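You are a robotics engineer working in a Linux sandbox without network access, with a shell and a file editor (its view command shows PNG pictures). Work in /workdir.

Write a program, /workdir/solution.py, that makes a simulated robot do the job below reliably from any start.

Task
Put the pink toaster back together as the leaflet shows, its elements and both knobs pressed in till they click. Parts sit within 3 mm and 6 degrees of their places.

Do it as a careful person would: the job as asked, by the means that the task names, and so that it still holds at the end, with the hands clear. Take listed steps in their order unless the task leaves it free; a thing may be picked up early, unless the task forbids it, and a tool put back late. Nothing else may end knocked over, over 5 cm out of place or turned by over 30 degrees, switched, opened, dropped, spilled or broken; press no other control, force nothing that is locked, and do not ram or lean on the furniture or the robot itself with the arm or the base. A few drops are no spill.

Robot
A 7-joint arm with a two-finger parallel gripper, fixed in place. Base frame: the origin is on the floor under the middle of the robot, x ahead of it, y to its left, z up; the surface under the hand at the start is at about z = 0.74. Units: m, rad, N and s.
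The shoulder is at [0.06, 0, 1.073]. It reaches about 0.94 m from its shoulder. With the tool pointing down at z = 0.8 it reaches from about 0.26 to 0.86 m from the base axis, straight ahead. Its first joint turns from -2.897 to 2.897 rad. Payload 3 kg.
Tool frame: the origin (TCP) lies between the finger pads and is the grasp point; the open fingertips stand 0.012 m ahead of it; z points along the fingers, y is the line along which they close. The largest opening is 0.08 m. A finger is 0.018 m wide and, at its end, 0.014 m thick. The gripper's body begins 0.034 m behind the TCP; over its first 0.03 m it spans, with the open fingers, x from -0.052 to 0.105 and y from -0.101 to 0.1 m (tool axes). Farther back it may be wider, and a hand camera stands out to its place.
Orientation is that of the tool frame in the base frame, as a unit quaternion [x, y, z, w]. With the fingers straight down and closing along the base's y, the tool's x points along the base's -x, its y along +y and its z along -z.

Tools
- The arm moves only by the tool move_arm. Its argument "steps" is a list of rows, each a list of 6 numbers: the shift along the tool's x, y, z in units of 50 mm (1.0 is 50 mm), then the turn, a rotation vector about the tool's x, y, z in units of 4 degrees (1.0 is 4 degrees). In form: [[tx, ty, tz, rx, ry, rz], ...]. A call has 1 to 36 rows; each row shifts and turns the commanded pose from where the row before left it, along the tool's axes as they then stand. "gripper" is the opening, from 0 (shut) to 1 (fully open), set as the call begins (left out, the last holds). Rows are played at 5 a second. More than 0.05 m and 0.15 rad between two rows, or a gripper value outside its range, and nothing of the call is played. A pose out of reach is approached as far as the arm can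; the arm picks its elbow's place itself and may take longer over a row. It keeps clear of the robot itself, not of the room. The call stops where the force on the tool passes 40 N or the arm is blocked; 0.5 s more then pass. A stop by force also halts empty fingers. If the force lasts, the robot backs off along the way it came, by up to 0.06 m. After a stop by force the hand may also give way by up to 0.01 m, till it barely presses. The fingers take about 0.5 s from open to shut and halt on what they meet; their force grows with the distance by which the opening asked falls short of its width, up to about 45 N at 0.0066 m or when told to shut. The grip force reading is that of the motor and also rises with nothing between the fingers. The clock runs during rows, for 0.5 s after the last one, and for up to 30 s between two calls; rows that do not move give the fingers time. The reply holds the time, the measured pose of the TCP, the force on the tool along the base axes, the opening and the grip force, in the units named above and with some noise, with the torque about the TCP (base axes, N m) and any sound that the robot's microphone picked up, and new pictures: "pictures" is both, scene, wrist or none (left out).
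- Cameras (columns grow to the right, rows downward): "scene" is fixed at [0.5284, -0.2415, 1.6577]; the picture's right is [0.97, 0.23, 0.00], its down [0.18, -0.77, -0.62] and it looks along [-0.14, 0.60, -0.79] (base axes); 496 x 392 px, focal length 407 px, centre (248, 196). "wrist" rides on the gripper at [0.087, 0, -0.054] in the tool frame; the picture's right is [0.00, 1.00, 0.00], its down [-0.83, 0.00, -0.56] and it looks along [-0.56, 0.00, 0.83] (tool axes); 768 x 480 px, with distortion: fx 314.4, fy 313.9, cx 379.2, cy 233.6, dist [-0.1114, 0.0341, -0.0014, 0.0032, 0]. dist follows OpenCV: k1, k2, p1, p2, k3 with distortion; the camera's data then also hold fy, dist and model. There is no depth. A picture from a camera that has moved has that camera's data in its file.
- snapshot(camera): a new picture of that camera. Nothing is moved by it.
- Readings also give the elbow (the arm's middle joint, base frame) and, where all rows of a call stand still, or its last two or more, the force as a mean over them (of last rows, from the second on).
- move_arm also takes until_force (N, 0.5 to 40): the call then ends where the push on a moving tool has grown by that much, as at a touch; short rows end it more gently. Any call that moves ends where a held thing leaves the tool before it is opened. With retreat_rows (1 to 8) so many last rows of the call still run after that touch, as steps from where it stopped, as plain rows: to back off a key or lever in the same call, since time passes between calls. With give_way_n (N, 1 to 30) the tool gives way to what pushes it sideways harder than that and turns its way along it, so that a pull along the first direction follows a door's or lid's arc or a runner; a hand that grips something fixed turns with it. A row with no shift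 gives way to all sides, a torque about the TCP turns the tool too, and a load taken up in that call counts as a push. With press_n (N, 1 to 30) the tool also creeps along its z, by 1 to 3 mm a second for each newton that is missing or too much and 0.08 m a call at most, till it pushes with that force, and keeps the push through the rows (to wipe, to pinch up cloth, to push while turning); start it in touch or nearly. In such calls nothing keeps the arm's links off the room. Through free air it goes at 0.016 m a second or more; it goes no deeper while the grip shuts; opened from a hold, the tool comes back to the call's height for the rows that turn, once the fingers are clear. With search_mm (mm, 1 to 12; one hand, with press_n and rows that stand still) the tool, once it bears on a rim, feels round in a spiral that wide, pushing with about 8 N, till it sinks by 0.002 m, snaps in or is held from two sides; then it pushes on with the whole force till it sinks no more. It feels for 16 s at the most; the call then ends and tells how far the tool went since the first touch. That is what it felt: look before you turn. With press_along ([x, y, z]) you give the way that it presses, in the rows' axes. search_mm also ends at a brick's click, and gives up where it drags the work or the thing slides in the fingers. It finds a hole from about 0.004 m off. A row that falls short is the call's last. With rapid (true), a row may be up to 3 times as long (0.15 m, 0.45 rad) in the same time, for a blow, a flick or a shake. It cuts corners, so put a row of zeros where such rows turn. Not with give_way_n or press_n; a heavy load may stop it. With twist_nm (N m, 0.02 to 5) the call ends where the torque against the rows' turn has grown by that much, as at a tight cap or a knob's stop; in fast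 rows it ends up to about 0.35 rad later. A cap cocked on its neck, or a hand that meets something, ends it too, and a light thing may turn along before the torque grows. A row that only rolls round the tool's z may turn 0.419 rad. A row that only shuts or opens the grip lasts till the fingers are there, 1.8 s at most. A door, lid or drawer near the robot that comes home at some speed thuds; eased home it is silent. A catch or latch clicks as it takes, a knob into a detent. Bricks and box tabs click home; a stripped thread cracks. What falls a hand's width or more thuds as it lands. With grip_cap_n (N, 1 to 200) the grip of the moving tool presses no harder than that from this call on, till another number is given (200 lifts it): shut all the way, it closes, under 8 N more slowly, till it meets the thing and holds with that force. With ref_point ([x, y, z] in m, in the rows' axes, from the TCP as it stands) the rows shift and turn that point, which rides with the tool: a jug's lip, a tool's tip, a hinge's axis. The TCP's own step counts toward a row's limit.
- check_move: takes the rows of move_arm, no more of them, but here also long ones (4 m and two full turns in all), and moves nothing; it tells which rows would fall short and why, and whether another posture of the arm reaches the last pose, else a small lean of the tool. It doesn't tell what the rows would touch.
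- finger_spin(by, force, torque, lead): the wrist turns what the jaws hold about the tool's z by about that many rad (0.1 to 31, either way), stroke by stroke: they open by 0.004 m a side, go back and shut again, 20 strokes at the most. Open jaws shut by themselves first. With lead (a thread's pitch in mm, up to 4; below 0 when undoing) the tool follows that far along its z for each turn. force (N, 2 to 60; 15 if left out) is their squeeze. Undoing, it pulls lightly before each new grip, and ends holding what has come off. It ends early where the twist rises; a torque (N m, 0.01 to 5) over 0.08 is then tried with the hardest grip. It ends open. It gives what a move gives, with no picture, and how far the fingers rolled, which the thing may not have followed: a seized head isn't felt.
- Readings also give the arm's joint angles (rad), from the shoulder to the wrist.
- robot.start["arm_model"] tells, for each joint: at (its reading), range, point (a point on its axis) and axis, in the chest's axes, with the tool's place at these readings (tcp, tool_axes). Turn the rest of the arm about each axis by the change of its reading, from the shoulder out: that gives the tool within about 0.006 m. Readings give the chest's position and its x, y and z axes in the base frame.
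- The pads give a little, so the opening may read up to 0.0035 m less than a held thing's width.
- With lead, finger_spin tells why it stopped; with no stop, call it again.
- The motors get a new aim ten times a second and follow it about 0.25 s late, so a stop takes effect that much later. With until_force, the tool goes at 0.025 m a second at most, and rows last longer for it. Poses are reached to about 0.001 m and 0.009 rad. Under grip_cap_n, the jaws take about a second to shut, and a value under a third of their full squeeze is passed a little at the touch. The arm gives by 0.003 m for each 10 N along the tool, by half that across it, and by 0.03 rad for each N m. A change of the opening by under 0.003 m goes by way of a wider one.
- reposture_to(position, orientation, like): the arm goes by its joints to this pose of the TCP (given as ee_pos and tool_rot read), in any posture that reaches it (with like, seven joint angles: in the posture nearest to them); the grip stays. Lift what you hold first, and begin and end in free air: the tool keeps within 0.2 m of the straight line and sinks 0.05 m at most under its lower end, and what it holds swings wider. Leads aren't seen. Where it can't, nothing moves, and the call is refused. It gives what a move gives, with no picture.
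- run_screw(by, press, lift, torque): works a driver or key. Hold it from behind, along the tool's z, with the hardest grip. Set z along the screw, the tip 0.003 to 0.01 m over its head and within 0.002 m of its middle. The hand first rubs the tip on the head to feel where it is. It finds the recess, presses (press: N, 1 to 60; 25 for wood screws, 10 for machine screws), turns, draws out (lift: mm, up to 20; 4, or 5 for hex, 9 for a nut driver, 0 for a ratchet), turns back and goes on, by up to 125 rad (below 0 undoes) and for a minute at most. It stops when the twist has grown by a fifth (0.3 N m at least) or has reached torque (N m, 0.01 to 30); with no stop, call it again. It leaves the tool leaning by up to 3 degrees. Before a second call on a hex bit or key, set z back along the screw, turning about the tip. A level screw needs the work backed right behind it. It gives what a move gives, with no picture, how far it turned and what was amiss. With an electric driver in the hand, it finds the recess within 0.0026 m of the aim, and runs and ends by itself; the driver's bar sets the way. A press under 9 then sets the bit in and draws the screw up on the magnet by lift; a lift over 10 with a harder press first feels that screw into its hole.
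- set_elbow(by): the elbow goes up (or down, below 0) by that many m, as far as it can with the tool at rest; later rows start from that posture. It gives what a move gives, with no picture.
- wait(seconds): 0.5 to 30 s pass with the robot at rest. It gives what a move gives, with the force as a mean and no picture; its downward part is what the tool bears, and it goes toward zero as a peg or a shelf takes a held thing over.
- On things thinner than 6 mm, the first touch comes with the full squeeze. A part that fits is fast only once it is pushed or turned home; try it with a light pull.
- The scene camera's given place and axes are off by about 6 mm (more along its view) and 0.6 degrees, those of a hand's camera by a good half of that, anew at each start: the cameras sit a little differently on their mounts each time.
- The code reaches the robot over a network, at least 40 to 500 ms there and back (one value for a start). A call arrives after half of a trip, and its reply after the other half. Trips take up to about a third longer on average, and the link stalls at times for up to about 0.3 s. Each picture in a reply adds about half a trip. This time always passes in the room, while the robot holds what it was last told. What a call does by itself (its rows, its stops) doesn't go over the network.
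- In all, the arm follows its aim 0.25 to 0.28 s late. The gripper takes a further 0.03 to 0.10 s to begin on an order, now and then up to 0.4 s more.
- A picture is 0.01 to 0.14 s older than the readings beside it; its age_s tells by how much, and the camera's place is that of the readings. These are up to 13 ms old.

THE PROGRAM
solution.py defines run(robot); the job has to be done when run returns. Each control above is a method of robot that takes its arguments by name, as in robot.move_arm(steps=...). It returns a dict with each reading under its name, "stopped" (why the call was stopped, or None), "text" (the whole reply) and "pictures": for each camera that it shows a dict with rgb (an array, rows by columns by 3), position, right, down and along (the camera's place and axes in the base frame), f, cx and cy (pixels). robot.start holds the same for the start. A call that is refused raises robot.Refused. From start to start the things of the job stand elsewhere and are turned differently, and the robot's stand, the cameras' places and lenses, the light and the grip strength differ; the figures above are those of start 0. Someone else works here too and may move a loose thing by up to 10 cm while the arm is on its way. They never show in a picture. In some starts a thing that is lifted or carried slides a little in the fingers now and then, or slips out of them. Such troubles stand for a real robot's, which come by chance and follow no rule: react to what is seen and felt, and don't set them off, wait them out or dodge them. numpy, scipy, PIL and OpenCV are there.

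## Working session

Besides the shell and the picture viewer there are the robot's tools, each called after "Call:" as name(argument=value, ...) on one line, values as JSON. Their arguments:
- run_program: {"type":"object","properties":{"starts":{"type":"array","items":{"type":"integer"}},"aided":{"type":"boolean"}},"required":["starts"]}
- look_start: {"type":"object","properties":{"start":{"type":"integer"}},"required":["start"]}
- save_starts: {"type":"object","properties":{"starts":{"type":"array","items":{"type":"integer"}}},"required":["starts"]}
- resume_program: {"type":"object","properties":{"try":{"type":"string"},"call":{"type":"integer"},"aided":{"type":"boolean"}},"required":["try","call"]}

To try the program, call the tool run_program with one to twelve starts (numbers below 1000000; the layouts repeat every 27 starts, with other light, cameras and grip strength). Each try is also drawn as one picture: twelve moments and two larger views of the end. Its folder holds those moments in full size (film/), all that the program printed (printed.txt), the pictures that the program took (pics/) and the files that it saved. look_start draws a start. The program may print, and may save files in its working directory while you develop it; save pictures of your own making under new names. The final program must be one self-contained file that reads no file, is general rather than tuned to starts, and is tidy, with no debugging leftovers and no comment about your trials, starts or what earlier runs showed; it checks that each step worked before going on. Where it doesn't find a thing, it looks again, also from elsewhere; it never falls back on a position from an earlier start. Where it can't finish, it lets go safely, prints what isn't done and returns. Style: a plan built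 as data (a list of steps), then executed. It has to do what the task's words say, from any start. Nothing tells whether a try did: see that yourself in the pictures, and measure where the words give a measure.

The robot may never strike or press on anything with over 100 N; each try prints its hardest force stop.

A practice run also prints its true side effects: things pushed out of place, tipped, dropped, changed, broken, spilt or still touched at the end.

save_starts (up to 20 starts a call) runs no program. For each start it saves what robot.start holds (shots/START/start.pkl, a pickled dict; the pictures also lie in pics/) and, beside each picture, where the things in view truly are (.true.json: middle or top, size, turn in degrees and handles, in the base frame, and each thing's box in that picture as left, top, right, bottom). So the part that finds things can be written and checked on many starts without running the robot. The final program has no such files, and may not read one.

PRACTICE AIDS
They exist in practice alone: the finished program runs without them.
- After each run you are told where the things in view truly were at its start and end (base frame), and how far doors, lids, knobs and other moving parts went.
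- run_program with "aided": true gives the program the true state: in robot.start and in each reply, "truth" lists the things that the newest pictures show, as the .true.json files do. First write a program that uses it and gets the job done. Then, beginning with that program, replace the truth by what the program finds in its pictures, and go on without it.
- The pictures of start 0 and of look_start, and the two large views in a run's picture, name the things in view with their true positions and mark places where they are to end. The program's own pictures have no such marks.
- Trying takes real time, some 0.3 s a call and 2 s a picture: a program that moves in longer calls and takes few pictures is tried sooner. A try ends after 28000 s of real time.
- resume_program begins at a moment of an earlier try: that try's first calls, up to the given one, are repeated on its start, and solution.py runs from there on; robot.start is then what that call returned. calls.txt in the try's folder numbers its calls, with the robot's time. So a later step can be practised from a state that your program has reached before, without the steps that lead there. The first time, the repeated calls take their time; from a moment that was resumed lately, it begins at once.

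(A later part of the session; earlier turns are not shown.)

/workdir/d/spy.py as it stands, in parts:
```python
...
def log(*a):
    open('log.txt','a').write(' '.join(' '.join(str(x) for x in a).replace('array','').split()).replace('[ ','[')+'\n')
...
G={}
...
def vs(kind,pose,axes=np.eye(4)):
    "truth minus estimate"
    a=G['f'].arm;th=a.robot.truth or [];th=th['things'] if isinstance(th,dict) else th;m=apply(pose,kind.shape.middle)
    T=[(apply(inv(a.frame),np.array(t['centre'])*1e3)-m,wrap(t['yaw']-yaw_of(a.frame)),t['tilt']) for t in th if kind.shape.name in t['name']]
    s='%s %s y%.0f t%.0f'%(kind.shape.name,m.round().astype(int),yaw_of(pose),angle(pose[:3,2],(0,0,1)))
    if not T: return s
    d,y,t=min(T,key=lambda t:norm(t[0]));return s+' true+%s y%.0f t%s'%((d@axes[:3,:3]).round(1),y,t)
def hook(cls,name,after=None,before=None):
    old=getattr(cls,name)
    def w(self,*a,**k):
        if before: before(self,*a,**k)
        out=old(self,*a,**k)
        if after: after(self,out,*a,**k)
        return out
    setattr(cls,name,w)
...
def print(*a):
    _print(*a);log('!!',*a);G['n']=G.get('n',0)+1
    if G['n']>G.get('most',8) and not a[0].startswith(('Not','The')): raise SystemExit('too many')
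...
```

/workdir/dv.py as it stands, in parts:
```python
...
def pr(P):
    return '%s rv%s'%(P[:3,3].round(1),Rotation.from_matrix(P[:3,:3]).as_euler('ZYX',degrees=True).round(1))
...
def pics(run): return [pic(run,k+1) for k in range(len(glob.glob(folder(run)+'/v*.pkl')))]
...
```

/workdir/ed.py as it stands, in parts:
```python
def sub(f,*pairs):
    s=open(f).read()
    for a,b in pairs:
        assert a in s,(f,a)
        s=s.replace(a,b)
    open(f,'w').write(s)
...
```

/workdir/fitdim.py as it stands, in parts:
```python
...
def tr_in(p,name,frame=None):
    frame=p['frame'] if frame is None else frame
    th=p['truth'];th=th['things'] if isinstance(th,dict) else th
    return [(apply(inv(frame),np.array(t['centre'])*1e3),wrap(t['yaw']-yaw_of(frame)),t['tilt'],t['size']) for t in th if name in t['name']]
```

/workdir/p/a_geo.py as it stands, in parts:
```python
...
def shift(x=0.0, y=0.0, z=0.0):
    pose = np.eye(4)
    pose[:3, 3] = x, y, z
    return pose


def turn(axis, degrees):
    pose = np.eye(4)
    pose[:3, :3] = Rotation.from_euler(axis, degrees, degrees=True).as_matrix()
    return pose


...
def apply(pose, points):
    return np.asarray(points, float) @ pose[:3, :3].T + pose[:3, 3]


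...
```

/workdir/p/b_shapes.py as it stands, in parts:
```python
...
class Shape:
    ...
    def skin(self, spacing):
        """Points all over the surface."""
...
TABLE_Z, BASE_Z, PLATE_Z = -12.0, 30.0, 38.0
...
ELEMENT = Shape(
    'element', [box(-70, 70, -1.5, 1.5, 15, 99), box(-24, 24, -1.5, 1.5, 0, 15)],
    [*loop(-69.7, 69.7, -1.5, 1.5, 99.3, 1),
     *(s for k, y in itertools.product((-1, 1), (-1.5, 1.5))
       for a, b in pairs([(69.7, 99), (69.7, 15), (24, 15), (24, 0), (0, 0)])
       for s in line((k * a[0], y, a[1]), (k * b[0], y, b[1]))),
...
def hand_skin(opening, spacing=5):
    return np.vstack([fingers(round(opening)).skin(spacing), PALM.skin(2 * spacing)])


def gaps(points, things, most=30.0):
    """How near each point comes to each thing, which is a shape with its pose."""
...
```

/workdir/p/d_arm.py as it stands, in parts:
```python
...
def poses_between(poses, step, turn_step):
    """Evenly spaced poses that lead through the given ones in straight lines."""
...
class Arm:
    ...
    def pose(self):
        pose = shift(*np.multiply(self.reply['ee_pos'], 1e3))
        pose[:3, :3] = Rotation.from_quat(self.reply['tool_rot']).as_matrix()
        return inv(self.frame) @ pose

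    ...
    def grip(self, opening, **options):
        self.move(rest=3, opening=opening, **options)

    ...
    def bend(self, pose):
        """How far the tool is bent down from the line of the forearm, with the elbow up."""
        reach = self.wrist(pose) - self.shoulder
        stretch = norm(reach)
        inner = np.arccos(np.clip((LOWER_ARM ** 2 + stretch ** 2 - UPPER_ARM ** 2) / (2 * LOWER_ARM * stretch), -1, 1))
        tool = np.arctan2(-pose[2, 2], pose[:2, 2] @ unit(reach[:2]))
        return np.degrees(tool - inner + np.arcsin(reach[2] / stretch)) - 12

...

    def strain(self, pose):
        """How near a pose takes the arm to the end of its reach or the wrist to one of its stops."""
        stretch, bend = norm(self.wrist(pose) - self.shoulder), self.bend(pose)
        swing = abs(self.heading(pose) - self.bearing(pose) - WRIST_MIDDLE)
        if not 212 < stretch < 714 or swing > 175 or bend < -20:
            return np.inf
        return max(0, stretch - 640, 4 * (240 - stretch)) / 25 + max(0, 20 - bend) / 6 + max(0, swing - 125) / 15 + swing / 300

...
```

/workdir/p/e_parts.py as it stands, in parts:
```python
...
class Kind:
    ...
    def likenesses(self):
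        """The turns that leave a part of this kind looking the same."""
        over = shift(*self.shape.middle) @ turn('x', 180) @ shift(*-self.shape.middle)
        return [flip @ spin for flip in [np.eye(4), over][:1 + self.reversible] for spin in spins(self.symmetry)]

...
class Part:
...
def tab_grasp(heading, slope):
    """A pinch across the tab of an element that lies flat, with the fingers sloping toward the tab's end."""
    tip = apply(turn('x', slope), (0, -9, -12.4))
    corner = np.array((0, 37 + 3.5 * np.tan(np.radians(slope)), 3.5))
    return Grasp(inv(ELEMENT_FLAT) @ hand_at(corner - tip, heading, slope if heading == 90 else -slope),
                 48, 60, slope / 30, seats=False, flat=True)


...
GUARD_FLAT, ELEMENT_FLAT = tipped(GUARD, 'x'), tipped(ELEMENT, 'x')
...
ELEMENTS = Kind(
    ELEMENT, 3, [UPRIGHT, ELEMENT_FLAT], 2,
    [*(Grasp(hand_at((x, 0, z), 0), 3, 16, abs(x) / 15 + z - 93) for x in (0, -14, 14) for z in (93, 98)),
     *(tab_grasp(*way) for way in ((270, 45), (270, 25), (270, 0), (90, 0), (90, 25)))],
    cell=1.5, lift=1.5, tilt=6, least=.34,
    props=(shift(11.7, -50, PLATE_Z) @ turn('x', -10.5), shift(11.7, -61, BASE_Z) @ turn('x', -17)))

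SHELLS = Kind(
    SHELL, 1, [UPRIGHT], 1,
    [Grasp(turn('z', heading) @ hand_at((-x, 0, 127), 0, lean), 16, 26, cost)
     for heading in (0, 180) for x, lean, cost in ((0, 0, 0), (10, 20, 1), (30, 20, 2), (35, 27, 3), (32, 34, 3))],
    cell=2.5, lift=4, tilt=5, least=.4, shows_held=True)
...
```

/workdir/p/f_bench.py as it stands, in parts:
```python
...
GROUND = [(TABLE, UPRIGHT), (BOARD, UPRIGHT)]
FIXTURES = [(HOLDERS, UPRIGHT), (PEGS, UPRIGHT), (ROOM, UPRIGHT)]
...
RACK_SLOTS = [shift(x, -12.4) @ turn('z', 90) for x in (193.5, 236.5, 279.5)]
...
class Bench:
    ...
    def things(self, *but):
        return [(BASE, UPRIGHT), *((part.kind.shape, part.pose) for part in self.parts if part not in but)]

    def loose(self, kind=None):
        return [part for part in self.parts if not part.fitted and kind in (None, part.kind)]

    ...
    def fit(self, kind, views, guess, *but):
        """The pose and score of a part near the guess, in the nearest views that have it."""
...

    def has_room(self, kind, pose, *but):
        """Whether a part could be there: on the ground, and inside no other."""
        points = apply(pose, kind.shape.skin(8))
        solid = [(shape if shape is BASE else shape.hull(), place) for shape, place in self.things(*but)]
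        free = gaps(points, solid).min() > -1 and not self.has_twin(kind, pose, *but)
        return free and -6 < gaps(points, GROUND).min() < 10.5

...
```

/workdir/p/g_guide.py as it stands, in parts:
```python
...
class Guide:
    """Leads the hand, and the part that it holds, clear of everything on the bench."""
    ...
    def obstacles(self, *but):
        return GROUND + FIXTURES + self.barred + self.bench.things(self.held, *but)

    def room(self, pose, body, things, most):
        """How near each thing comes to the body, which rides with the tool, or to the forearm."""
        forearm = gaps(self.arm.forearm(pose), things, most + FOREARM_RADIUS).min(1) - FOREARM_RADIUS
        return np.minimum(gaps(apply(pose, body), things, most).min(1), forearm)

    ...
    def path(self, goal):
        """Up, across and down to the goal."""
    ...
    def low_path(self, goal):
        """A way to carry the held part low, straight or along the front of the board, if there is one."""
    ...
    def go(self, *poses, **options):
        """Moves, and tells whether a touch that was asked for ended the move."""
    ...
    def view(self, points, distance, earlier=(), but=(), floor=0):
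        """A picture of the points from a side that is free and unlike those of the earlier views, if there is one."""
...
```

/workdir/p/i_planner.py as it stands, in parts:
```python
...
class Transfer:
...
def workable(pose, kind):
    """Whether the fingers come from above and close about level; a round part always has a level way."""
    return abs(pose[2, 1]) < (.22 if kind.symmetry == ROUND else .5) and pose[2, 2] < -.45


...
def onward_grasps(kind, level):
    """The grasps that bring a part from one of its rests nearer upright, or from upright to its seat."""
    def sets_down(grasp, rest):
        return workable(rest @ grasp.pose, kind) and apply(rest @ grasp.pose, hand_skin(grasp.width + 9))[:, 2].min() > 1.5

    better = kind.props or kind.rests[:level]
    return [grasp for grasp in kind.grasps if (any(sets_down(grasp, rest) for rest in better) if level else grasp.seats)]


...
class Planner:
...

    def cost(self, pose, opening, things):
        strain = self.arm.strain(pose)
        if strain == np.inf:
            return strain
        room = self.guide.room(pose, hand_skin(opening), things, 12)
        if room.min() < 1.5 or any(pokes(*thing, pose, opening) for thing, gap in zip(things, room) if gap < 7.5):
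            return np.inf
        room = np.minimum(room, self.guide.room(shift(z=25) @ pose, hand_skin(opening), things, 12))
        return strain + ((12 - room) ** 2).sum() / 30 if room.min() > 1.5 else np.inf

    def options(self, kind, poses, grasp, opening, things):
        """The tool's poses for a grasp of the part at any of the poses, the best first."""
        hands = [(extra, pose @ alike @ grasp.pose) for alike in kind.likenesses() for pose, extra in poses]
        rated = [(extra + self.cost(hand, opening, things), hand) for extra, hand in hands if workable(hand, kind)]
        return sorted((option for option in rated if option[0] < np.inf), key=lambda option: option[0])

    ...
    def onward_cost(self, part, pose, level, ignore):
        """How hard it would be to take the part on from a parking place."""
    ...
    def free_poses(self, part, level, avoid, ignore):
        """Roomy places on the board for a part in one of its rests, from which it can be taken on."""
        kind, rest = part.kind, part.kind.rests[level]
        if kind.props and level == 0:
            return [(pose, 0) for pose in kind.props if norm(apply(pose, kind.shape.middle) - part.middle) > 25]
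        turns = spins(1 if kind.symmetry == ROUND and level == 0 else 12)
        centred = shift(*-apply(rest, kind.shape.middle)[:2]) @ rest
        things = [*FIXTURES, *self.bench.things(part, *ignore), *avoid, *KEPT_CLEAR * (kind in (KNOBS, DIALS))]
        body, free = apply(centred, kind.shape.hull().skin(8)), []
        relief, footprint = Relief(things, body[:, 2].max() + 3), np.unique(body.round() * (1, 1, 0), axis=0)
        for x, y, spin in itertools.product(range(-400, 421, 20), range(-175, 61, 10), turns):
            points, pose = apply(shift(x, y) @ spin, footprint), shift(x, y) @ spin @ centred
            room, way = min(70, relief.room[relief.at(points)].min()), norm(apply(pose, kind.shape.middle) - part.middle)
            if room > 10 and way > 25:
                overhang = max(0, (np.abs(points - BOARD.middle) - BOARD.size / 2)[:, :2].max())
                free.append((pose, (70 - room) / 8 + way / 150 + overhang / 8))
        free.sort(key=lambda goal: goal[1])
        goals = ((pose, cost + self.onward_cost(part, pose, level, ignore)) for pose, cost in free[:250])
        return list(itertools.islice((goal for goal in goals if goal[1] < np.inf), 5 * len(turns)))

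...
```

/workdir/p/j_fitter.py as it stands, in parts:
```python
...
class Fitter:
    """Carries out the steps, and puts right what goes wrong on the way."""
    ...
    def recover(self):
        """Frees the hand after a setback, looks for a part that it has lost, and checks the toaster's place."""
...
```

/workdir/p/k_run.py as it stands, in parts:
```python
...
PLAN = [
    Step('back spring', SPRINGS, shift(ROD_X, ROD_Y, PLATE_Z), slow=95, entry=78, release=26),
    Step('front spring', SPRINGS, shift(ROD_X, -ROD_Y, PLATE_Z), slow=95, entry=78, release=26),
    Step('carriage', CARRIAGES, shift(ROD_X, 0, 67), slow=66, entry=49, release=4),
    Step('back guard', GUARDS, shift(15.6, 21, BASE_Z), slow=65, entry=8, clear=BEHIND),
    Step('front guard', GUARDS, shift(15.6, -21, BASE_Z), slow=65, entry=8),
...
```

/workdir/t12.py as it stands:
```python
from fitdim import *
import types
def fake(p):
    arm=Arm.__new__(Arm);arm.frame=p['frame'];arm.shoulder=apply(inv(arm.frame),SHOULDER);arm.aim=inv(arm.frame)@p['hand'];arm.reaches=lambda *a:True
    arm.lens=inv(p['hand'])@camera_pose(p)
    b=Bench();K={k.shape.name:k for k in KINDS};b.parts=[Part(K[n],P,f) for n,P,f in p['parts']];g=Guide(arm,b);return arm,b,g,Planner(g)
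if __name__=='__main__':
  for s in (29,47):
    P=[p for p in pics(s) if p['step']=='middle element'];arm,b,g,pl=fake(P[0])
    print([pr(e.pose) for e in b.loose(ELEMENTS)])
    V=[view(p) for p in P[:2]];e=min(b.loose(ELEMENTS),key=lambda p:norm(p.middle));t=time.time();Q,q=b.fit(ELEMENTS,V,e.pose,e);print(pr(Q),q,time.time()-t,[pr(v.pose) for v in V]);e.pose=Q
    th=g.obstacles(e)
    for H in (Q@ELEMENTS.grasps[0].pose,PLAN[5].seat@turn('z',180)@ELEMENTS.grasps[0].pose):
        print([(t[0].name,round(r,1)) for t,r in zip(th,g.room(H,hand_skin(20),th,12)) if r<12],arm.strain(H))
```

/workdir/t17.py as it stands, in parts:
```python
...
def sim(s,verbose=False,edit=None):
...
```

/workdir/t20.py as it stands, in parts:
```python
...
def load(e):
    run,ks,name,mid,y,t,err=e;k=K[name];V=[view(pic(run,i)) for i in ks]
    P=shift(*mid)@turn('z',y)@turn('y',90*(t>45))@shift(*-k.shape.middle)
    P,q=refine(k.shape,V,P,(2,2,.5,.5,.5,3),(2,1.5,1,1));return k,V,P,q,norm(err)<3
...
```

```bash
cd /workdir && export OMP_NUM_THREADS=1 && cat fitdim.py | head -60; cat > t36.py <<'E'
from t12 import *
for s in map(int,sys.argv[1:]):
    for step in ('middle element','back element','front element'):
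        P=[p for p in pics(s) if p['step']==step and p['tag']=='inspect'][:2]
        if len(P)<2: continue
        arm,b,g,pl=fake(P[0]);V=[view(p) for p in P]
        if not b.loose(ELEMENTS): continue
        e=min(b.loose(ELEMENTS),key=lambda p:norm(p.middle));t=time.time()
        Q,q=b.fit(ELEMENTS,V,e.pose,e);T=min(((c-apply(Q,ELEMENT.middle),y,tl) for c,y,tl,z in tr_in(P[1],'element')),key=lambda a:norm(a[0]))
        print(s,step[:5],'%.2f'%q,pr(Q),T[0].round(1),'y%.0f t%s'%T[1:],'%.1fs'%(time.time()-t))
E
(python t36.py 452 450 433 > /tmp/a.txt 2>&1 & python t36.py 435 439 457 > /tmp/b.txt 2>&1; wait; cat /tmp/a.txt /tmp/b.txt)
```

```text
"coordinate search of shape dimensions"
from dv import *
def fitdims(make,dims,sets,fr=(3,3,3,2,2,2),steps=(1,.5,.25),fixed=()):
    dims=dict(dims)
    def ev(d,upd=False):
        sh=make(**d);t=0
        for s in sets:
            P,q=refine(sh,s[0],s[1],fr,(1.5,1),s[2] if len(s)>2 else ());t+=q
            if upd: s[1]=P
        return t/len(sets)
    ev(dims,True);best=ev(dims,True);print('start',round(best,3))
    for st in steps:
        for it in range(3):
            ch=False
            for k in dims:
                if k in fixed: continue
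                for sg in (1,-1):
                    d=dict(dims);d[k]=round(d[k]+sg*st,2);q=ev(d)
                    if q>best+.001: dims,best,ch=d,q,True;best=ev(d,True);break
            if not ch: break
    print(round(best,3),dims,[pr(s[1]) for s in sets[:3]]);return dims
def tr_in(p,name,frame=None):
    frame=p['frame'] if frame is None else frame
    th=p['truth'];th=th['things'] if isinstance(th,dict) else th
    return [(apply(inv(frame),np.array(t['centre'])*1e3),wrap(t['yaw']-yaw_of(frame)),t['tilt'],t['size']) for t in th if name in t['name']]
452 middl 0.52 [194.3 -12.2  -0.1] rv[90.  -0.1 -7.6] [ 0.4 -0.6  0.3] y90 t8 0.7s
452 back  0.51 [237.5 -12.   -0.2] rv[90.  -0.1 -7.6] [-0.3 -0.8  0.4] y90 t8 0.8s
452 front 0.35 [268.3  -9.1  -0.2] rv[89.7 -0.9 -0.3] [ 5.8 -2.2 -0.1] y90 t8 0.6s
450 middl 0.57 [194.7 -12.1  -0.2] rv[89.9 -0.  -7.6] [0.2 0.2 0.2] y90 t8 0.7s
450 back  0.55 [237.6 -11.8  -0. ] rv[90.  -0.  -7.5] [ 0.4 -0.8  0.1] y90 t8 0.7s
433 middl 0.52 [194.7 -12.1   0.3] rv[90.  -0.2 -7.6] [-0.4 -0.2  0.2] y90 t8 1.0s
433 back  0.50 [237.6 -12.    0.6] rv[90.   0.1 -7.4] [-0.4 -1.1 -0.1] y90 t8 0.7s
433 front 0.51 [280.8 -11.8   0.3] rv[89.8 -0.5 -7.5] [-0.3 -0.3  0.1] y90 t8 0.7s
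435 middl 0.55 [194.8 -12.1   0.7] rv[89.9 -0.1 -7.5] [-0.   0.6  0.4] y90 t8 1.0s
435 back  0.55 [237.8 -12.1   1.2] rv[89.9 -0.2 -7.3] [-0.2  0.6 -0.2] y90 t8 0.8s
435 front 0.55 [280.8 -12.3   0.7] rv[89.9 -0.1 -7.4] [-0.   0.7  0.4] y90 t8 0.6s
439 middl 0.48 [194.2 -12.4  -0.1] rv[89.9 -0.2 -7.6] [ 0.4 -0.5  0.4] y90 t8 1.3s
439 back  0.46 [237.3 -12.3   0.2] rv[90.  -0.1 -7.5] [ 0.3 -0.   0.1] y90 t8 1.1s
439 front 0.48 [280.4 -12.4  -0.1] rv[89.9 -0.4 -7.7] [ 0.5 -0.4  0.3] y90 t8 0.6s
457 middl 0.46 [194.1 -12.2   0.3] rv[90.  -0.2 -7.4] [-0.1 -0.5  0.2] y90 t8 0.7s
457 back  0.44 [236.9 -11.9  -0.3] rv[90.  -0.1 -7.4] [ 0.3 -1.6  0.7] y90 t8 1.0s
457 front 0.45 [280.1 -11.9   0.2] rv[89.9 -0.4 -7.5] [ 0.3 -0.7  0.3] y90 t8 0.6s
```

```bash
cd /workdir && export OMP_NUM_THREADS=1 && cat t32.py | head -40; cat t13.py | head -30
```

```text
"random lying spring near its route: t32.py SEED0 SEED1"
from t17 import *
import t17
del PLAN[2:]
def edit(f,rng):
    S=[p for p in f.bench.parts if p.kind is SPRINGS];S.sort(key=lambda p:norm(p.middle));k=rng.integers(2);s=S[k]
    if k: S[0].pose=PLAN[0].seat
    th=GROUND+FIXTURES+f.bench.things(s);R=Relief(th);a=s.middle[:2]
    while 1:
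        c=a+(np.array([101,0])-a)*rng.uniform(0,1)+rng.normal(0,30,2);h=R.heights[R.at(c[None])][0]
        if not -13<h<39: continue
        P=shift(*c,h)@turn('z',rng.uniform(0,360))@SPRINGS.rests[int(rng.random()<.8)]
        if gaps(apply(P,SPRING.skin(3)),th).min()>-.3: break
    s.pose=P;print('seed',seed,'spring',k,c.round(),h,'yaw %.0f'%yaw_of(P),'lying' if P[2,2]<.5 else 'up',end=' L')
for seed in (range(int(sys.argv[1]),int(sys.argv[2])) if len(sys.argv)==3 else map(int,sys.argv[2:])):
    rng=np.random.default_rng(seed);L_=int(rng.integers(27));sim(L_,False,lambda f:edit(f,rng))
"true layouts as benches"
from t12 import *
NAMES={'spring':SPRINGS,'carriage':CARRIAGES,'guard':GUARDS,'element':ELEMENTS,'shell':SHELLS,'tray':TRAYS,'knob':KNOBS,'dial':DIALS}
def truth_parts(th,B):
    out=[]
    for t in th:
        k=[v for n,v in NAMES.items() if n in t['name']]
        if not k: continue
        k=k[0];c=apply(inv(B),np.array(t['centre'])*1e3);y=wrap(t['yaw']-yaw_of(B));out.append((k,c,y,t['tilt'],t['size']))
    return out
if __name__=='__main__':
  for s in range(27):
    th=tab.load(s);B=trueB(th)
    print(s,'sh',apply(inv(B),SHOULDER)[:2].round().astype(int),' '.join('%s(%.0f,%.0f%s)'%(k.shape.name[:2],c[0],c[1],'' if k.symmetry==ROUND and t<5 else ' y%.0f t%d'%(y,t)) for k,c,y,t,z in sorted(truth_parts(th,B),key=lambda p:p[0].shape.name) if k in(SPRINGS,KNOBS,DIALS) or (k is GUARDS and (t>2 or c[0]>420)) or (k is SHELLS and norm(c[:2]-(-312,6))>3)))
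```

```bash
cd /workdir && export OMP_NUM_THREADS=1 && cat > t37.py <<'E'
"random flat element: t37.py SEED0 SEED1"
from t17 import *
import t17
FULL=list(PLAN)
def edit(f,rng):
    k=int(rng.integers(3));b=f.bench
    for st in FULL[:5+k]:
        p=min(b.loose(st.kind),key=lambda p:norm(p.middle));p.pose,p.fitted=st.seat,True
    sh=b.loose(SHELLS)[0]
    PLAN[:]=FULL[5+k:6+k]
    e=min(b.loose(ELEMENTS),key=lambda p:norm(p.middle))
    for o in b.loose(ELEMENTS):
        if o is not e: o.fitted=True
    th=GROUND+FIXTURES+b.things(e)
    while 1:
        c=np.array([rng.uniform(-20,260),rng.uniform(-190,0)])
        P=shift(*c,0)@turn('z',rng.uniform(0,360))@ELEMENT_FLAT
        if gaps(apply(P,ELEMENT.skin(3)),th).min()>-.3: break
    e.pose=P;print('seed',seed,'el',k,c.round(),'tabdir %.0f'%np.degrees(np.arctan2(*(-P[:2,2])[::-1])),end=' L')
for seed in (range(int(sys.argv[1]),int(sys.argv[2])) if len(sys.argv)==3 else map(int,sys.argv[2:])):
    rng=np.random.default_rng(seed);L_=int(rng.integers(27));sim(L_,False,lambda f:edit(f,rng))
E
(timeout 550 python t37.py 0 12 > /tmp/a.txt 2>&1 & timeout 550 python t37.py 12 24 > /tmp/b.txt 2>&1; wait; cat /tmp/a.txt /tmp/b.txt | cut -c1-260)
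```

```text
seed 0 el 1 [  56. -182.] tabdir 96 L22 3s FAIL back element: there is no way to take the element
seed 1 el 1 [ 132. -153.] tabdir 89 L12 3s FAIL back element: there is no way to take the element
seed 2 el 0 [ 137. -161.] tabdir -114 L22 2s FAIL middle element: there is no way to take the element
seed 3 el 0 [  62. -190.] tabdir 80 L21 3s FAIL middle element: there is no way to take the element
seed 4 el 2 [ 166. -165.] tabdir -91 L19 0s PARK element [ 166 -203   19] h89 l-45>[ 12 -74  46] h90 l28
seed 5 el 2 [  -7. -181.] tabdir 90 L18 3s FAIL front element: there is no way to take the element
seed 6 el 1 [ 131. -170.] tabdir 42 L12 2s FAIL back element: there is no way to take the element
seed 7 el 1 [ 152. -182.] tabdir 103 L25 2s FAIL back element: there is no way to take the element
seed 8 el 0 [  84. -170.] tabdir -98 L19 0s PARK element [  79 -207   19] h82 l-45>[ 12 -74  46] h90 l28
seed 9 el 2 [ 187. -137.] tabdir 12 L11 0s PARK element [ 225 -129   19] h192 l-45>[ 12 -74  46] h90 l28
seed 10 el 2 [  53. -162.] tabdir 139 L20 3s FAIL front element: there is no way to take the element
seed 11 el 0 [ 146. -145.] tabdir 19 L3 2s FAIL middle element: there is no way to take the element
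seed 12 el 0 [ 175. -177.] tabdir 166 L16 1s PARK element [ 138 -168   19] h-14 l-45>[ 12 -74  46] h90 l28
seed 13 el 2 [   5. -181.] tabdir 68 L24 1s PARK element [  20 -145   19] h248 l-45>[ 12 -74  46] h90 l28
seed 14 el 2 [ -11. -161.] tabdir 44 L4 3s FAIL front element: there is no way to take the element
seed 15 el 2 [ 140. -162.] tabdir -11 L25 0s PARK element [ 177 -170   19] h169 l-45>[ 12 -74  46] h90 l28
seed 16 el 1 [ 101. -172.] tabdir -145 L14 6s PARK knob [  38 -192   16] h197 l0>[-140 -155   16] h165 l0 | PARK element [  70 -194   19] h35 l-45>[ 12 -74  46] h90 l28
seed 17 el 2 [  30. -159.] tabdir -104 L20 3s FAIL front element: there is no way to take the element
seed 18 el 1 [  14. -158.] tabdir -8 L24 3s FAIL back element: there is no way to take the element
seed 19 el 1 [ 124. -172.] tabdir 113 L15 2s FAIL back element: there is no way to take the element
seed 20 el 0 [   1. -180.] tabdir 21 L24 0s PARK element [  36 -167   19] h201 l-45>[ 12 -74  46] h90 l28
seed 21 el 2 [ -16. -153.] tabdir 62 L8 0s PARK element [   2 -120   19] h242 l-45>[ 12 -74  46] h90 l28
seed 22 el 1 [  36. -173.] tabdir -35 L20 3s FAIL back element: there is no way to take the element
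seed 23 el 2 [ 160. -166.] tabdir 131 L0 2s FAIL front element: there is no way to take the element
```

```bash
cd /workdir && export OMP_NUM_THREADS=1 && cat > t38.py <<'E'
import sys;A=sys.argv[1:];sys.argv=sys.argv[:1]+['0','0']
from t37 import *
def ed2(f,rng):
    edit(f,rng);pl=f.planner;e=f.bench.loose(ELEMENTS)[0];th=f.guide.obstacles(e);a=f.arm
    print('sh',a.shoulder.round())
    for g in ELEMENTS.grasps[6:]:
        def why(H,op):
            r=f.guide.room(H,hand_skin(op),th,12);return '%s w%d s%.1f b%.0f %s%.0f ik%d'%(hl(a,H),workable(H,ELEMENTS),a.strain(H),a.bend(H),th[r.argmin()][0].name,r.min(),ik(a.frame@H)[0])
        picks=[H for al in ELEMENTS.likenesses() if (H:=e.pose@al@g.pose)[2,2]<-.3]
        pls=[H for P in ELEMENTS.props for al in ELEMENTS.likenesses() if (H:=P@al@g.pose)[2,2]<-.3 and H[1,3]<P[1,3]]
        print('  pick',[why(H,60) for H in picks],'place',[why(H,57) for H in pls])
    print('  onward',[ELEMENTS.grasps.index(g) for g in onward_grasps(ELEMENTS,1)],len(pl.free_poses(e,1,(),())))
    PLAN[:]=[]
for seed in map(int,A):
    rng=np.random.default_rng(seed);L_=int(rng.integers(27));sim(L_,False,lambda f:ed2(f,rng))
E
python t38.py 0 1 2 11 18 2>&1 | cut -c1-260
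```

```text
Traceback (most recent call last):
  File "/workdir/t38.py", line 15, in <module>
    rng=np.random.default_rng(seed);L_=int(rng.integers(27));sim(L_,False,lambda f:ed2(f,rng))
                                                             ~~~^^^^^^^^^^^^^^^^^^^^^^^^^^^^^^
  File "/workdir/t17.py", line 41, in sim
    if edit: edit(f)
             ~~~~^^^
  File "/workdir/t38.py", line 15, in <lambda>
    rng=np.random.default_rng(seed);L_=int(rng.integers(27));sim(L_,False,lambda f:ed2(f,rng))
                                                                                   ~~~^^^^^^^
  File "/workdir/t38.py", line 4, in ed2
    edit(f,rng);pl=f.planner;e=f.bench.loose(ELEMENTS)[0];th=f.guide.obstacles(e);a=f.arm
    ~~~~^^^^^^^
  File "/workdir/t37.py", line 19, in edit
    e.pose=P;print('seed',seed,'el',k,c.round(),'tabdir %.0f'%np.degrees(np.arctan2(*(-P[:2,2])[::-1])),end=' L')
                          ^^^^
NameError: name 'seed' is not defined
```

```bash
cd /workdir && export OMP_NUM_THREADS=1 && sed -i 's/^for seed in map(int,A):/import t37\nfor seed in map(int,A):\n    t37.seed=seed/' t38.py && python t38.py 0 1 2 11 18 2>&1 | cut -c1-260
```

```text
seed 0 el 1 [  56. -182.] tabdir 96 Lsh [ 183. -467.  321.]
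  pick ['[  52 -144   19] h276 l-45 w1 sinf b-67 board4 ik0'] place ['[ 12 -65  52] h90 l34 w1 sinf b-36 base6 ik1', '[ 12 -74  46] h90 l28 w1 sinf b-28 base5 ik1']
  pick ['[  51 -141   19] h276 l-25 w1 sinf b-40 board4 ik0'] place ['[ 12 -65  49] h90 l54 w1 sinf b-62 board-2 ik0', '[ 12 -75  43] h90 l48 w1 sinf b-57 base2 ik0']
  pick ['[  51 -136   16] h276 l0 w1 s3.2 b3 guard0 ik1'] place []
  pick ['[  51 -136   16] h96 l0 w1 s3.0 b3 board3 ik1'] place []
  pick ['[  51 -141   19] h96 l25 w1 sinf b-40 board4 ik0'] place ['[ 12 -65  49] h270 l-54 w1 sinf b-62 base4 ik0', '[ 12 -75  43] h270 l-48 w1 sinf b-57 base2 ik0']
  onward [0, 1, 2, 3, 4, 5] 0
22 0s 
seed 1 el 1 [ 132. -153.] tabdir 89 Lsh [ 175. -535.  321.]
  pick ['[ 133 -115   19] h269 l-45 w1 sinf b-65 board4 ik0'] place ['[ 12 -65  52] h90 l34 w1 sinf b-31 base6 ik1', '[ 12 -74  46] h90 l28 w1 sinf b-22 base5 ik1']
  pick ['[ 133 -111   19] h269 l-25 w1 sinf b-31 board4 ik1'] place ['[ 12 -65  49] h90 l54 w1 sinf b-58 board-2 ik0', '[ 12 -75  43] h90 l48 w1 sinf b-52 base2 ik0']
  pick ['[ 133 -107   16] h269 l0 w1 s2.2 b11 carriage-3 ik1'] place []
  pick ['[ 133 -107   16] h89 l0 w1 s1.7 b11 board3 ik1'] place []
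  pick ['[ 133 -111   19] h89 l25 w1 sinf b-31 board4 ik1'] place ['[ 12 -65  49] h270 l-54 w1 sinf b-58 base4 ik0', '[ 12 -75  43] h270 l-48 w1 sinf b-52 base2 ik0']
  onward [0, 1, 2, 3, 4, 5] 0
12 0s 
seed 2 el 0 [ 137. -161.] tabdir -114 Lsh [ 183. -467.  321.]
  pick ['[ 122 -196   19] h66 l-45 w1 s0.3 b53 board4 ik1'] place ['[ 12 -65  52] h90 l34 w1 sinf b-36 base6 ik1', '[ 12 -74  46] h90 l28 w1 sinf b-28 base5 ik1']
  pick ['[ 120 -199   19] h66 l-25 w1 s0.3 b28 board4 ik1'] place ['[ 12 -65  49] h90 l54 w1 sinf b-62 board-2 ik0', '[ 12 -75  43] h90 l48 w1 sinf b-57 base2 ik0']
  pick ['[ 119 -203   16] h66 l0 w1 sinf b-6 board3 ik1'] place []
  pick ['[ 119 -203   16] h246 l0 w1 sinf b-6 board3 ik1'] place []
  pick ['[ 120 -199   19] h246 l25 w1 s0.3 b28 board4 ik1'] place ['[ 12 -65  49] h270 l-54 w1 sinf b-62 base4 ik0', '[ 12 -75  43] h270 l-48 w1 sinf b-57 base2 ik0']
  onward [0, 1, 2, 3, 4, 5] 0
22 0s 
seed 11 el 0 [ 146. -145.] tabdir 19 Lsh [ 283. -617.  321.]
  pick ['[ 182 -133   19] h199 l-45 w1 s0.2 b23 base-2 ik1'] place ['[ 12 -65  52] h90 l34 w1 s6.0 b-15 base6 ik1', '[ 12 -74  46] h90 l28 w1 s4.7 b-7 base5 ik1']
  pick ['[ 185 -132   19] h199 l-25 w1 s0.8 b16 board4 ik1'] place ['[ 12 -65  49] h90 l54 w1 sinf b-42 dial-5 ik1', '[ 12 -75  43] h90 l48 w1 sinf b-35 dial-6 ik1']
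  pick ['[ 189 -130   16] h199 l0 w1 s0.6 b17 element3 ik1'] place []
  pick ['[ 189 -130   16] h19 l0 w1 s1.0 b17 board3 ik1'] place []
  pick ['[ 185 -132   19] h19 l25 w1 s1.2 b16 board4 ik1'] place ['[ 12 -65  49] h270 l-54 w1 sinf b-42 base4 ik1', '[ 12 -75  43] h270 l-48 w1 sinf b-35 base2 ik1']
  onward [0, 1, 2, 3, 4, 5] 0
3 0s 
seed 18 el 1 [  14. -158.] tabdir -8 Lsh [ 283. -467.  321.]
  pick ['[  51 -163   19] h172 l-45 w1 s0.0 b59 base-0 ik1'] place ['[ 12 -65  52] h90 l34 w1 sinf b-24 base6 ik1', '[ 12 -74  46] h90 l28 w1 s6.4 b-17 base5 ik1']
  pick ['[  55 -163   19] h172 l-25 w1 s0.0 b35 board4 ik1'] place ['[ 12 -65  49] h90 l54 w1 sinf b-50 board-2 ik1', '[ 12 -75  43] h90 l48 w1 sinf b-43 base2 ik1']
  pick ['[  59 -164   16] h172 l0 w1 s2.5 b5 board3 ik1'] place []
  pick ['[  59 -164   16] h-8 l0 w1 sinf b5 board3 ik1'] place []
  pick ['[  55 -163   19] h-8 l25 w1 sinf b35 board4 ik1'] place ['[ 12 -65  49] h270 l-54 w1 sinf b-50 base4 ik1', '[ 12 -75  43] h270 l-48 w1 sinf b-43 base2 ik1']
  onward [0, 1, 2, 3, 4, 5] 0
24 0s 
```

```bash
cd /workdir && export OMP_NUM_THREADS=1 && cat > e1.py <<'E'
from ed import *
sub('p/i_planner.py',
("""    better = kind.props or kind.rests[:level]
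    return [grasp for grasp in kind.grasps if (any(sets_down(grasp, rest) for rest in better) if level else grasp.seats)]
""","""    if level and kind.props:
        return [grasp for grasp in kind.grasps if grasp.flat and grasp.cost < 1]
    better = kind.rests[:level]
    return [grasp for grasp in kind.grasps if (any(sets_down(grasp, rest) for rest in better) if level else grasp.seats)]
"""),
("""            return [(pose, 0) for pose in kind.props if norm(apply(pose, kind.shape.middle) - part.middle) > 25]
""","""            props = [Part(kind, pose) for pose in kind.props if not self.bench.crowds(kind, pose, part, *ignore)]
            return [(prop.pose, self.onward_cost(part, prop.straight, 0, ignore) / 4)
                    for prop in props if norm(prop.middle - part.middle) > 25]
"""))
sub('p/e_parts.py',
("48, 60, slope / 30, seats","48, 60, (45 - slope) / 20, seats"),
("""    props=(shift(11.7, -50, PLATE_Z) @ turn('x', -10.5), shift(11.7, -61, BASE_Z) @ turn('x', -17)))
""","""    props=tuple(shift(*foot) @ turn('z', heading) @ turn('y', lean) @ turn('z', 90) for foot, heading, lean in (
        ((11.7, -61, BASE_Z), 90, 17), ((-5, 61, BASE_Z), 270, 17), ((-88, 21, BASE_Z), 0, 15))))
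"""))
sub('p/f_bench.py',
("""    def has_room(self""","""    def crowds(self, kind, pose, *but):
        \"\"\"Whether a part that stood there would reach into another.\"\"\"
        return gaps(apply(pose, kind.shape.skin(4)), self.things(*but)).min() < -.5

    def has_room(self"""))
E
python e1.py && ./build.sh && (timeout 550 python t37.py 0 12 > /tmp/a.txt 2>&1 & timeout 550 python t37.py 12 24 > /tmp/b.txt 2>&1; wait; cat /tmp/a.txt /tmp/b.txt | cut -c1-260)
```

```text
seed 0 el 1 [  56. -182.] tabdir 96 L22 3s PARK element [  51 -136   16] h96 l0>[   0 -221   16] h270 l0 | PARK element [   0 -213   19] h90 l-45>[-5 74 46] h270 l28
seed 1 el 1 [ 132. -153.] tabdir 89 L12 2s PARK element [ 133 -107   16] h89 l0>[ 120 -221   16] h270 l0 | PARK element [ 120 -213   19] h90 l-45>[-5 74 46] h270 l28
seed 2 el 0 [ 137. -161.] tabdir -114 L22 0s PARK element [ 122 -196   19] h66 l-45>[-5 74 46] h270 l28
seed 3 el 0 [  62. -190.] tabdir 80 L21 2s PARK element [  70 -144   16] h80 l0>[ 120 -221   16] h270 l0 | PARK element [ 120 -213   19] h90 l-45>[ 12 -74  46] h90 l28
seed 4 el 2 [ 166. -165.] tabdir -91 L19 0s PARK element [ 166 -203   19] h89 l-45>[ 12 -74  46] h90 l28
seed 5 el 2 [  -7. -181.] tabdir 90 L18 2s PARK element [  -7 -135   16] h90 l0>[  20 -221   16] h270 l0 | PARK element [  20 -213   19] h90 l-45>[ 12 -74  46] h90 l28
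seed 6 el 1 [ 131. -170.] tabdir 42 L12 3s PARK element [ 162 -142   19] h222 l-25>[ 100 -217   19] h90 l-25 | PARK element [ 100 -213   19] h90 l-45>[-5 74 46] h270 l28
seed 7 el 1 [ 152. -182.] tabdir 103 L25 2s PARK element [ 141 -137   16] h103 l0>[ 120 -221   16] h270 l0 | PARK element [ 120 -213   19] h90 l-45>[ 12 -74  46] h90 l28
seed 8 el 0 [  84. -170.] tabdir -98 L19 1s PARK element [  79 -207   19] h82 l-45>[-5 74 46] h270 l28
seed 9 el 2 [ 187. -137.] tabdir 12 L11 0s PARK element [ 225 -129   19] h192 l-45>[ 12 -74  46] h90 l28
seed 10 el 2 [  53. -162.] tabdir 139 L20 5s FAIL front element: there is no way to take the element
seed 11 el 0 [ 146. -145.] tabdir 19 L3 2s PARK element [ 185 -132   19] h199 l-25>[ 140 -217   19] h90 l-25 | PARK element [ 140 -213   19] h90 l-45>[ 12 -74  46] h90 l28
seed 12 el 0 [ 175. -177.] tabdir 166 L16 1s PARK element [ 138 -168   19] h-14 l-45>[ 12 -74  46] h90 l28
seed 13 el 2 [   5. -181.] tabdir 68 L24 1s PARK element [  20 -145   19] h248 l-45>[ 12 -74  46] h90 l28
seed 14 el 2 [ -11. -161.] tabdir 44 L4 12s PARK element [  19 -132   19] h224 l-25>[ 120 -217   19] h90 l-25 | PARK element [ 120 -217   19] h90 l-25>[  80 -217   19] h90 l-25 | PARK element [  80 -217   19] h90 l-25>[ 120 -217   19] h90 l-25 | PARK element [
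seed 15 el 2 [ 140. -162.] tabdir -11 L25 0s PARK element [ 177 -170   19] h169 l-45>[ 12 -74  46] h90 l28
seed 16 el 1 [ 101. -172.] tabdir -145 L14 5s PARK knob [  38 -192   16] h197 l0>[-140 -155   16] h165 l0 | PARK element [  70 -194   19] h35 l-45>[ 12 -74  46] h90 l28
seed 17 el 2 [  30. -159.] tabdir -104 L20 9s PARK element [  20 -199   19] h76 l-25>[   0 -217   19] h90 l-25 | PARK element [   0 -217   19] h90 l-25>[ -40 -217   19] h90 l-25 | PARK element [ -40 -217   19] h90 l-25>[   0 -217   19] h90 l-25 | PARK element 
seed 18 el 1 [  14. -158.] tabdir -8 L24 2s PARK element [  55 -163   19] h172 l-25>[ -20 -217   19] h90 l-25 | PARK element [ -20 -213   19] h90 l-45>[-5 74 46] h270 l28
seed 19 el 1 [ 124. -172.] tabdir 113 L15 2s PARK element [ 106 -129   16] h113 l0>[-120 -221   16] h270 l0 | PARK element [-120 -213   19] h90 l-45>[-5 74 46] h270 l28
seed 20 el 0 [   1. -180.] tabdir 21 L24 0s PARK element [  36 -167   19] h201 l-45>[-5 74 46] h270 l28
seed 21 el 2 [ -16. -153.] tabdir 62 L8 1s PARK element [   2 -120   19] h242 l-45>[ 12 -74  46] h90 l28
seed 22 el 1 [  36. -173.] tabdir -35 L20 0s PARK element [  67 -195   19] h145 l-45>[-5 74 46] h270 l28
seed 23 el 2 [ 160. -166.] tabdir 131 L0 12s PARK element [ 129 -131   16] h131 l0>[ 120 -221   16] h270 l0 | PARK element [ 120 -217   19] h90 l-25>[  80 -217   19] h90 l-25 | PARK element [  80 -217   19] h90 l-25>[ 120 -217   19] h90 l-25 | PARK element [ 1
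```

```bash
cd /workdir && export OMP_NUM_THREADS=1 && sed -i "s/pls=\[H for P in ELEMENTS.props for al in ELEMENTS.likenesses() if (H:=P@al@g.pose)\[2,2\]<-.3 and H\[1,3\]<P\[1,3\]\]/pls=[H for P in ELEMENTS.props[::2] for al in ELEMENTS.likenesses() if (H:=P@al@g.pose)[2,2]<-.3]/; s/print('  onward'.*/print([(pr(P),c) for P,c in pl.free_poses(e,0,(),())])/" t38.py && python t38.py 14 17 23 2>&1 | cut -c1-260
```

```text
seed 14 el 2 [ -11. -161.] tabdir 44 Lsh [ 126. -535.  321.]
  pick ['[  16 -134   19] h224 l-45 w1 s6.0 b-15 board4 ik1'] place ['[ 12 -74  46] h90 l28 w1 sinf b-25 base5 ik1', '[ 12 -41  36] h270 l62 w1 s0.9 b107 table-17 ik1', '[-102   21   45] h-0 l30 w1 s2.7 b53 shell-32 ik1', '[-69  21  37] h180 l60 w1 s1.3 b13 ba
  pick ['[  19 -132   19] h224 l-25 w1 s4.7 b-7 board4 ik1'] place ['[ 12 -75  43] h90 l48 w1 sinf b-57 base2 ik0', '[-102   21   42] h-0 l50 w1 s2.7 b74 shell-50 ik1']
  pick ['[  22 -129   16] h224 l0 w1 s2.0 b9 guard-1 ik1'] place []
  pick ['[  22 -129   16] h44 l0 w1 s2.1 b9 guard-1 ik1'] place []
  pick ['[  19 -132   19] h44 l25 w1 s4.8 b-7 board4 ik1'] place ['[ 12 -75  43] h270 l-48 w1 sinf b-57 base2 ik0', '[-102   21   42] h180 l-50 w1 s0.1 b74 shell-25 ik1']
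[('[ 11.7 -61.   30. ] rv[180.   0.  17.]', np.float64(1.3608633019220238)), ('[-88.  21.  30.] rv[90.  0. 15.]', np.float64(0.9871923286843884))]
4 0s 
seed 17 el 2 [  30. -159.] tabdir -104 Lsh [ 125. -485.  321.]
  pick ['[  21 -196   19] h76 l-45 w1 s0.3 b56 guard-1 ik1'] place ['[ 12 -74  46] h90 l28 w1 sinf b-31 base5 ik1', '[ 12 -41  36] h270 l62 w1 s0.4 b99 table-17 ik1', '[-102   21   45] h-0 l30 w1 s2.8 b49 shell-32 ik1', '[-69  21  37] h180 l60 w1 s2.4 b6 base-
  pick ['[  20 -199   19] h76 l-25 w1 s0.3 b32 board4 ik1'] place ['[ 12 -75  43] h90 l48 w1 sinf b-61 base2 ik0', '[-102   21   42] h-0 l50 w1 s2.8 b70 shell-50 ik1']
  pick ['[  19 -203   16] h76 l0 w1 s5.0 b-3 board3 ik1'] place []
  pick ['[  19 -203   16] h256 l0 w1 s5.1 b-3 board3 ik1'] place []
  pick ['[  20 -199   19] h256 l25 w1 s0.3 b32 board4 ik1'] place ['[ 12 -75  43] h270 l-48 w1 sinf b-61 base2 ik0', '[-102   21   42] h180 l-50 w1 s0.1 b70 shell-25 ik1']
[('[ 11.7 -61.   30. ] rv[180.   0.  17.]', np.float64(1.359788611779313)), ('[-88.  21.  30.] rv[90.  0. 15.]', np.float64(0.9885693979657166))]
20 0s 
seed 23 el 2 [ 160. -166.] tabdir 131 Lsh [ 126. -585.  321.]
  pick ['[ 135 -137   19] h311 l-45 w1 sinf b-38 board3 ik1'] place ['[ 12 -74  46] h90 l28 w1 sinf b-20 base5 ik1', '[ 12 -41  36] h270 l62 w1 s2.9 b119 table-17 ik1', '[-102   21   45] h-0 l30 w1 s2.6 b58 shell-32 ik1', '[-69  21  37] h180 l60 w1 s0.2 b20 ba
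  pick ['[ 132 -134   19] h311 l-25 w1 sinf b-16 board4 ik1'] place ['[ 12 -75  43] h90 l48 w1 sinf b-51 base2 ik0', '[-102   21   42] h-0 l50 w1 s2.9 b79 shell-50 ik1']
  pick ['[ 129 -131   16] h311 l0 w1 sinf b13 board3 ik1'] place []
  pick ['[ 129 -131   16] h131 l0 w1 s1.2 b13 board3 ik1'] place []
  pick ['[ 132 -134   19] h131 l25 w1 s6.0 b-16 board4 ik1'] place ['[ 12 -75  43] h270 l-48 w1 sinf b-51 base2 ik0', '[-102   21   42] h180 l-50 w1 s0.4 b79 shell-25 ik1']
[('[ 11.7 -61.   30. ] rv[180.   0.  17.]', np.float64(1.3617969723758692)), ('[-88.  21.  30.] rv[90.  0. 15.]', np.float64(0.9859872353785188))]
0 0s 
```

```bash
cd /workdir; python -c "
import pickle,numpy as np
M=pickle.load(open('shots/0/start.pkl','rb'))['arm_model'];print(np.round(M['range'],2).tolist())"; cat d/x3.py | head -40; grep -h -o 'q\[[^]]*\] b-[0-9]*' runs/02[0-2]*/log.txt runs/01[7-9]*/log.txt 2>/dev/null | sort -t b -k2 -n | head -12
```

```text
[[-2.86, 2.86], [-1.73, 1.73], [-2.86, 2.86], [0.1, 3.04], [-2.86, 2.86], [-0.58, 3.12], [-3.65, 2.08]]


def run(robot):
    f=Fitter(robot);a=f.arm;a.work_in(shift(313.3,431.8,751)@turn('z',-45))
    f.guide.travel(hand_at((23,-150,260),90))
    out=open('log.txt','w')
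    for y in (-185,-195,-200,-205,-212,-222):
      for lean in (0,-6,-12):
        for z in (26,62):
            r=robot.check_move(steps=rows_between([a.aim,hand_at((23,y,150),90,lean),hand_at((23,y,z),90,lean)],1000,90));print(y,lean,z,str(r.get('would fall short'))[:150],file=out)
    for y in (-199,-208):
      s=a.move(hand_at((23,y,150),90),hand_at((23,y,40),90),rest=2);print(y,s,a.pose[:3,3],np.round(a.reply['joint angles'],2),a.reply['text'][:150],file=out);a.move(hand_at((23,y,150),90))
q[2. 1.1 -0.7 1.5 -0.9 0.2 -1.2] b-9
q[1.7 0.3 -0.5 2.5 -1.4 0.1 -1.1] b-7
```

```bash
cd /workdir && export OMP_NUM_THREADS=1 && cat > e1.py <<'E'
from ed import *
sub('p/d_arm.py',
("    def strain(self, pose):","    def strain(self, pose, least_bend=-20):"),
("or bend < -20:","or bend < least_bend:"))
sub('p/i_planner.py',
("""    def cost(self, pose, opening, things):
        strain = self.arm.strain(pose)
""","""    def cost(self, pose, opening, things, flat=False):
        strain = self.arm.strain(pose, -33) if flat else self.arm.strain(pose)
"""),
("self.cost(hand, opening, things), hand)","self.cost(hand, opening, things, grasp.flat), hand)"))
sub('p/e_parts.py',
("""    props=tuple(shift(*foot) @ turn('z', heading) @ turn('y', lean) @ turn('z', 90) for foot, heading, lean in (
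        ((11.7, -61, BASE_Z), 90, 17), ((-5, 61, BASE_Z), 270, 17), ((-88, 21, BASE_Z), 0, 15))))
""","""    props=(shift(11.7, -61, BASE_Z) @ turn('x', -17), shift(-5, 61, BASE_Z) @ turn('x', 17)))
"""))
E
python e1.py; cat > d/drop.py <<'E'


# ---- dev only: let go of each part once in mid-carry
G['most']=14;G['wall']=3000
_rng=None;_dropped=set()
KEEP=('back guard','front guard','middle element','back element','front element')
DROPS=('element',)
_travel=Guide.travel
def _drop_travel(s,goal,**o):
    global _rng
    _rng=_rng or np.random.default_rng(int(abs(s.arm.robot.start['ee_pos'][0]*1e7+s.arm.frame[0,3]*1e4)))
    key=(G.get('step'),s.held and s.held.kind.shape.name)
    if s.held and key[1] in DROPS and key not in _dropped and norm((goal-s.arm.aim)[:2,3])>60:
        _dropped.add(key);P=poses_between([s.arm.aim,*(s.low_path(goal) or s.path(goal))],40,7.5);k=_rng.integers(2,len(P)-1)
        s.go(*P[1:k+1]);log('FORCED',key,k,len(P),pr(s.held.pose));s.arm.grip(s.arm.opening+14);s.arm.grip(0);s.go(rest=1)
    return _travel(s,goal,**o)
Guide.travel=_drop_travel
hook(Bench,'fallen',lambda s,out,kind,V,area:log('FALLEN',len(V),['%.2f %s'%(q,vs(kind,P)) for P,q in out[:3]]))
_complete=Fitter.complete
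def _comp(s,step):
    if step.label not in KEEP: return True
    ok=_complete(s,step);log('RESULT',step.label,ok)
    if not ok:
        if s.guide.held: s.recover()
        step.kind.count=sum(p.kind is step.kind for p in s.bench.parts)
        for p in s.bench.loose(step.kind):
            if min(norm(p.pose[:3,3]-R[:3,3]) for R in RACK_SLOTS)>15: p.fitted=True
    return True
Fitter.complete=_comp
E
./build.sh && timeout 550 python t37.py x 10 14 17 23 0 2>&1 | cut -c1-260; ./build.sh d/spy.py d/drop.py; python -c "import solution"
```

```text
seed 10 el 2 [  53. -162.] tabdir 139 L20 2s PARK element [  22 -134   19] h139 l25>[  20 -217   19] h270 l25 | PARK element [  20 -213   19] h90 l-45>[ 12 -74  46] h90 l28 | HIGH element
seed 14 el 2 [ -11. -161.] tabdir 44 L4 0s PARK element [  16 -134   19] h224 l-45>[ 12 -74  46] h90 l28
seed 17 el 2 [  30. -159.] tabdir -104 L20 2s PARK element [  20 -199   19] h76 l-25>[   0 -217   19] h90 l-25 | PARK element [   0 -213   19] h90 l-45>[ 12 -74  46] h90 l28 | HIGH element
seed 23 el 2 [ 160. -166.] tabdir 131 L0 2s PARK element [ 129 -131   16] h131 l0>[ 120 -221   16] h270 l0 | PARK element [ 120 -213   19] h90 l-45>[ 12 -74  46] h90 l28
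seed 0 el 1 [  56. -182.] tabdir 96 L22 2s PARK element [  51 -136   16] h96 l0>[   0 -221   16] h270 l0 | PARK element [   0 -213   19] h90 l-45>[-5 74 46] h270 l28
```

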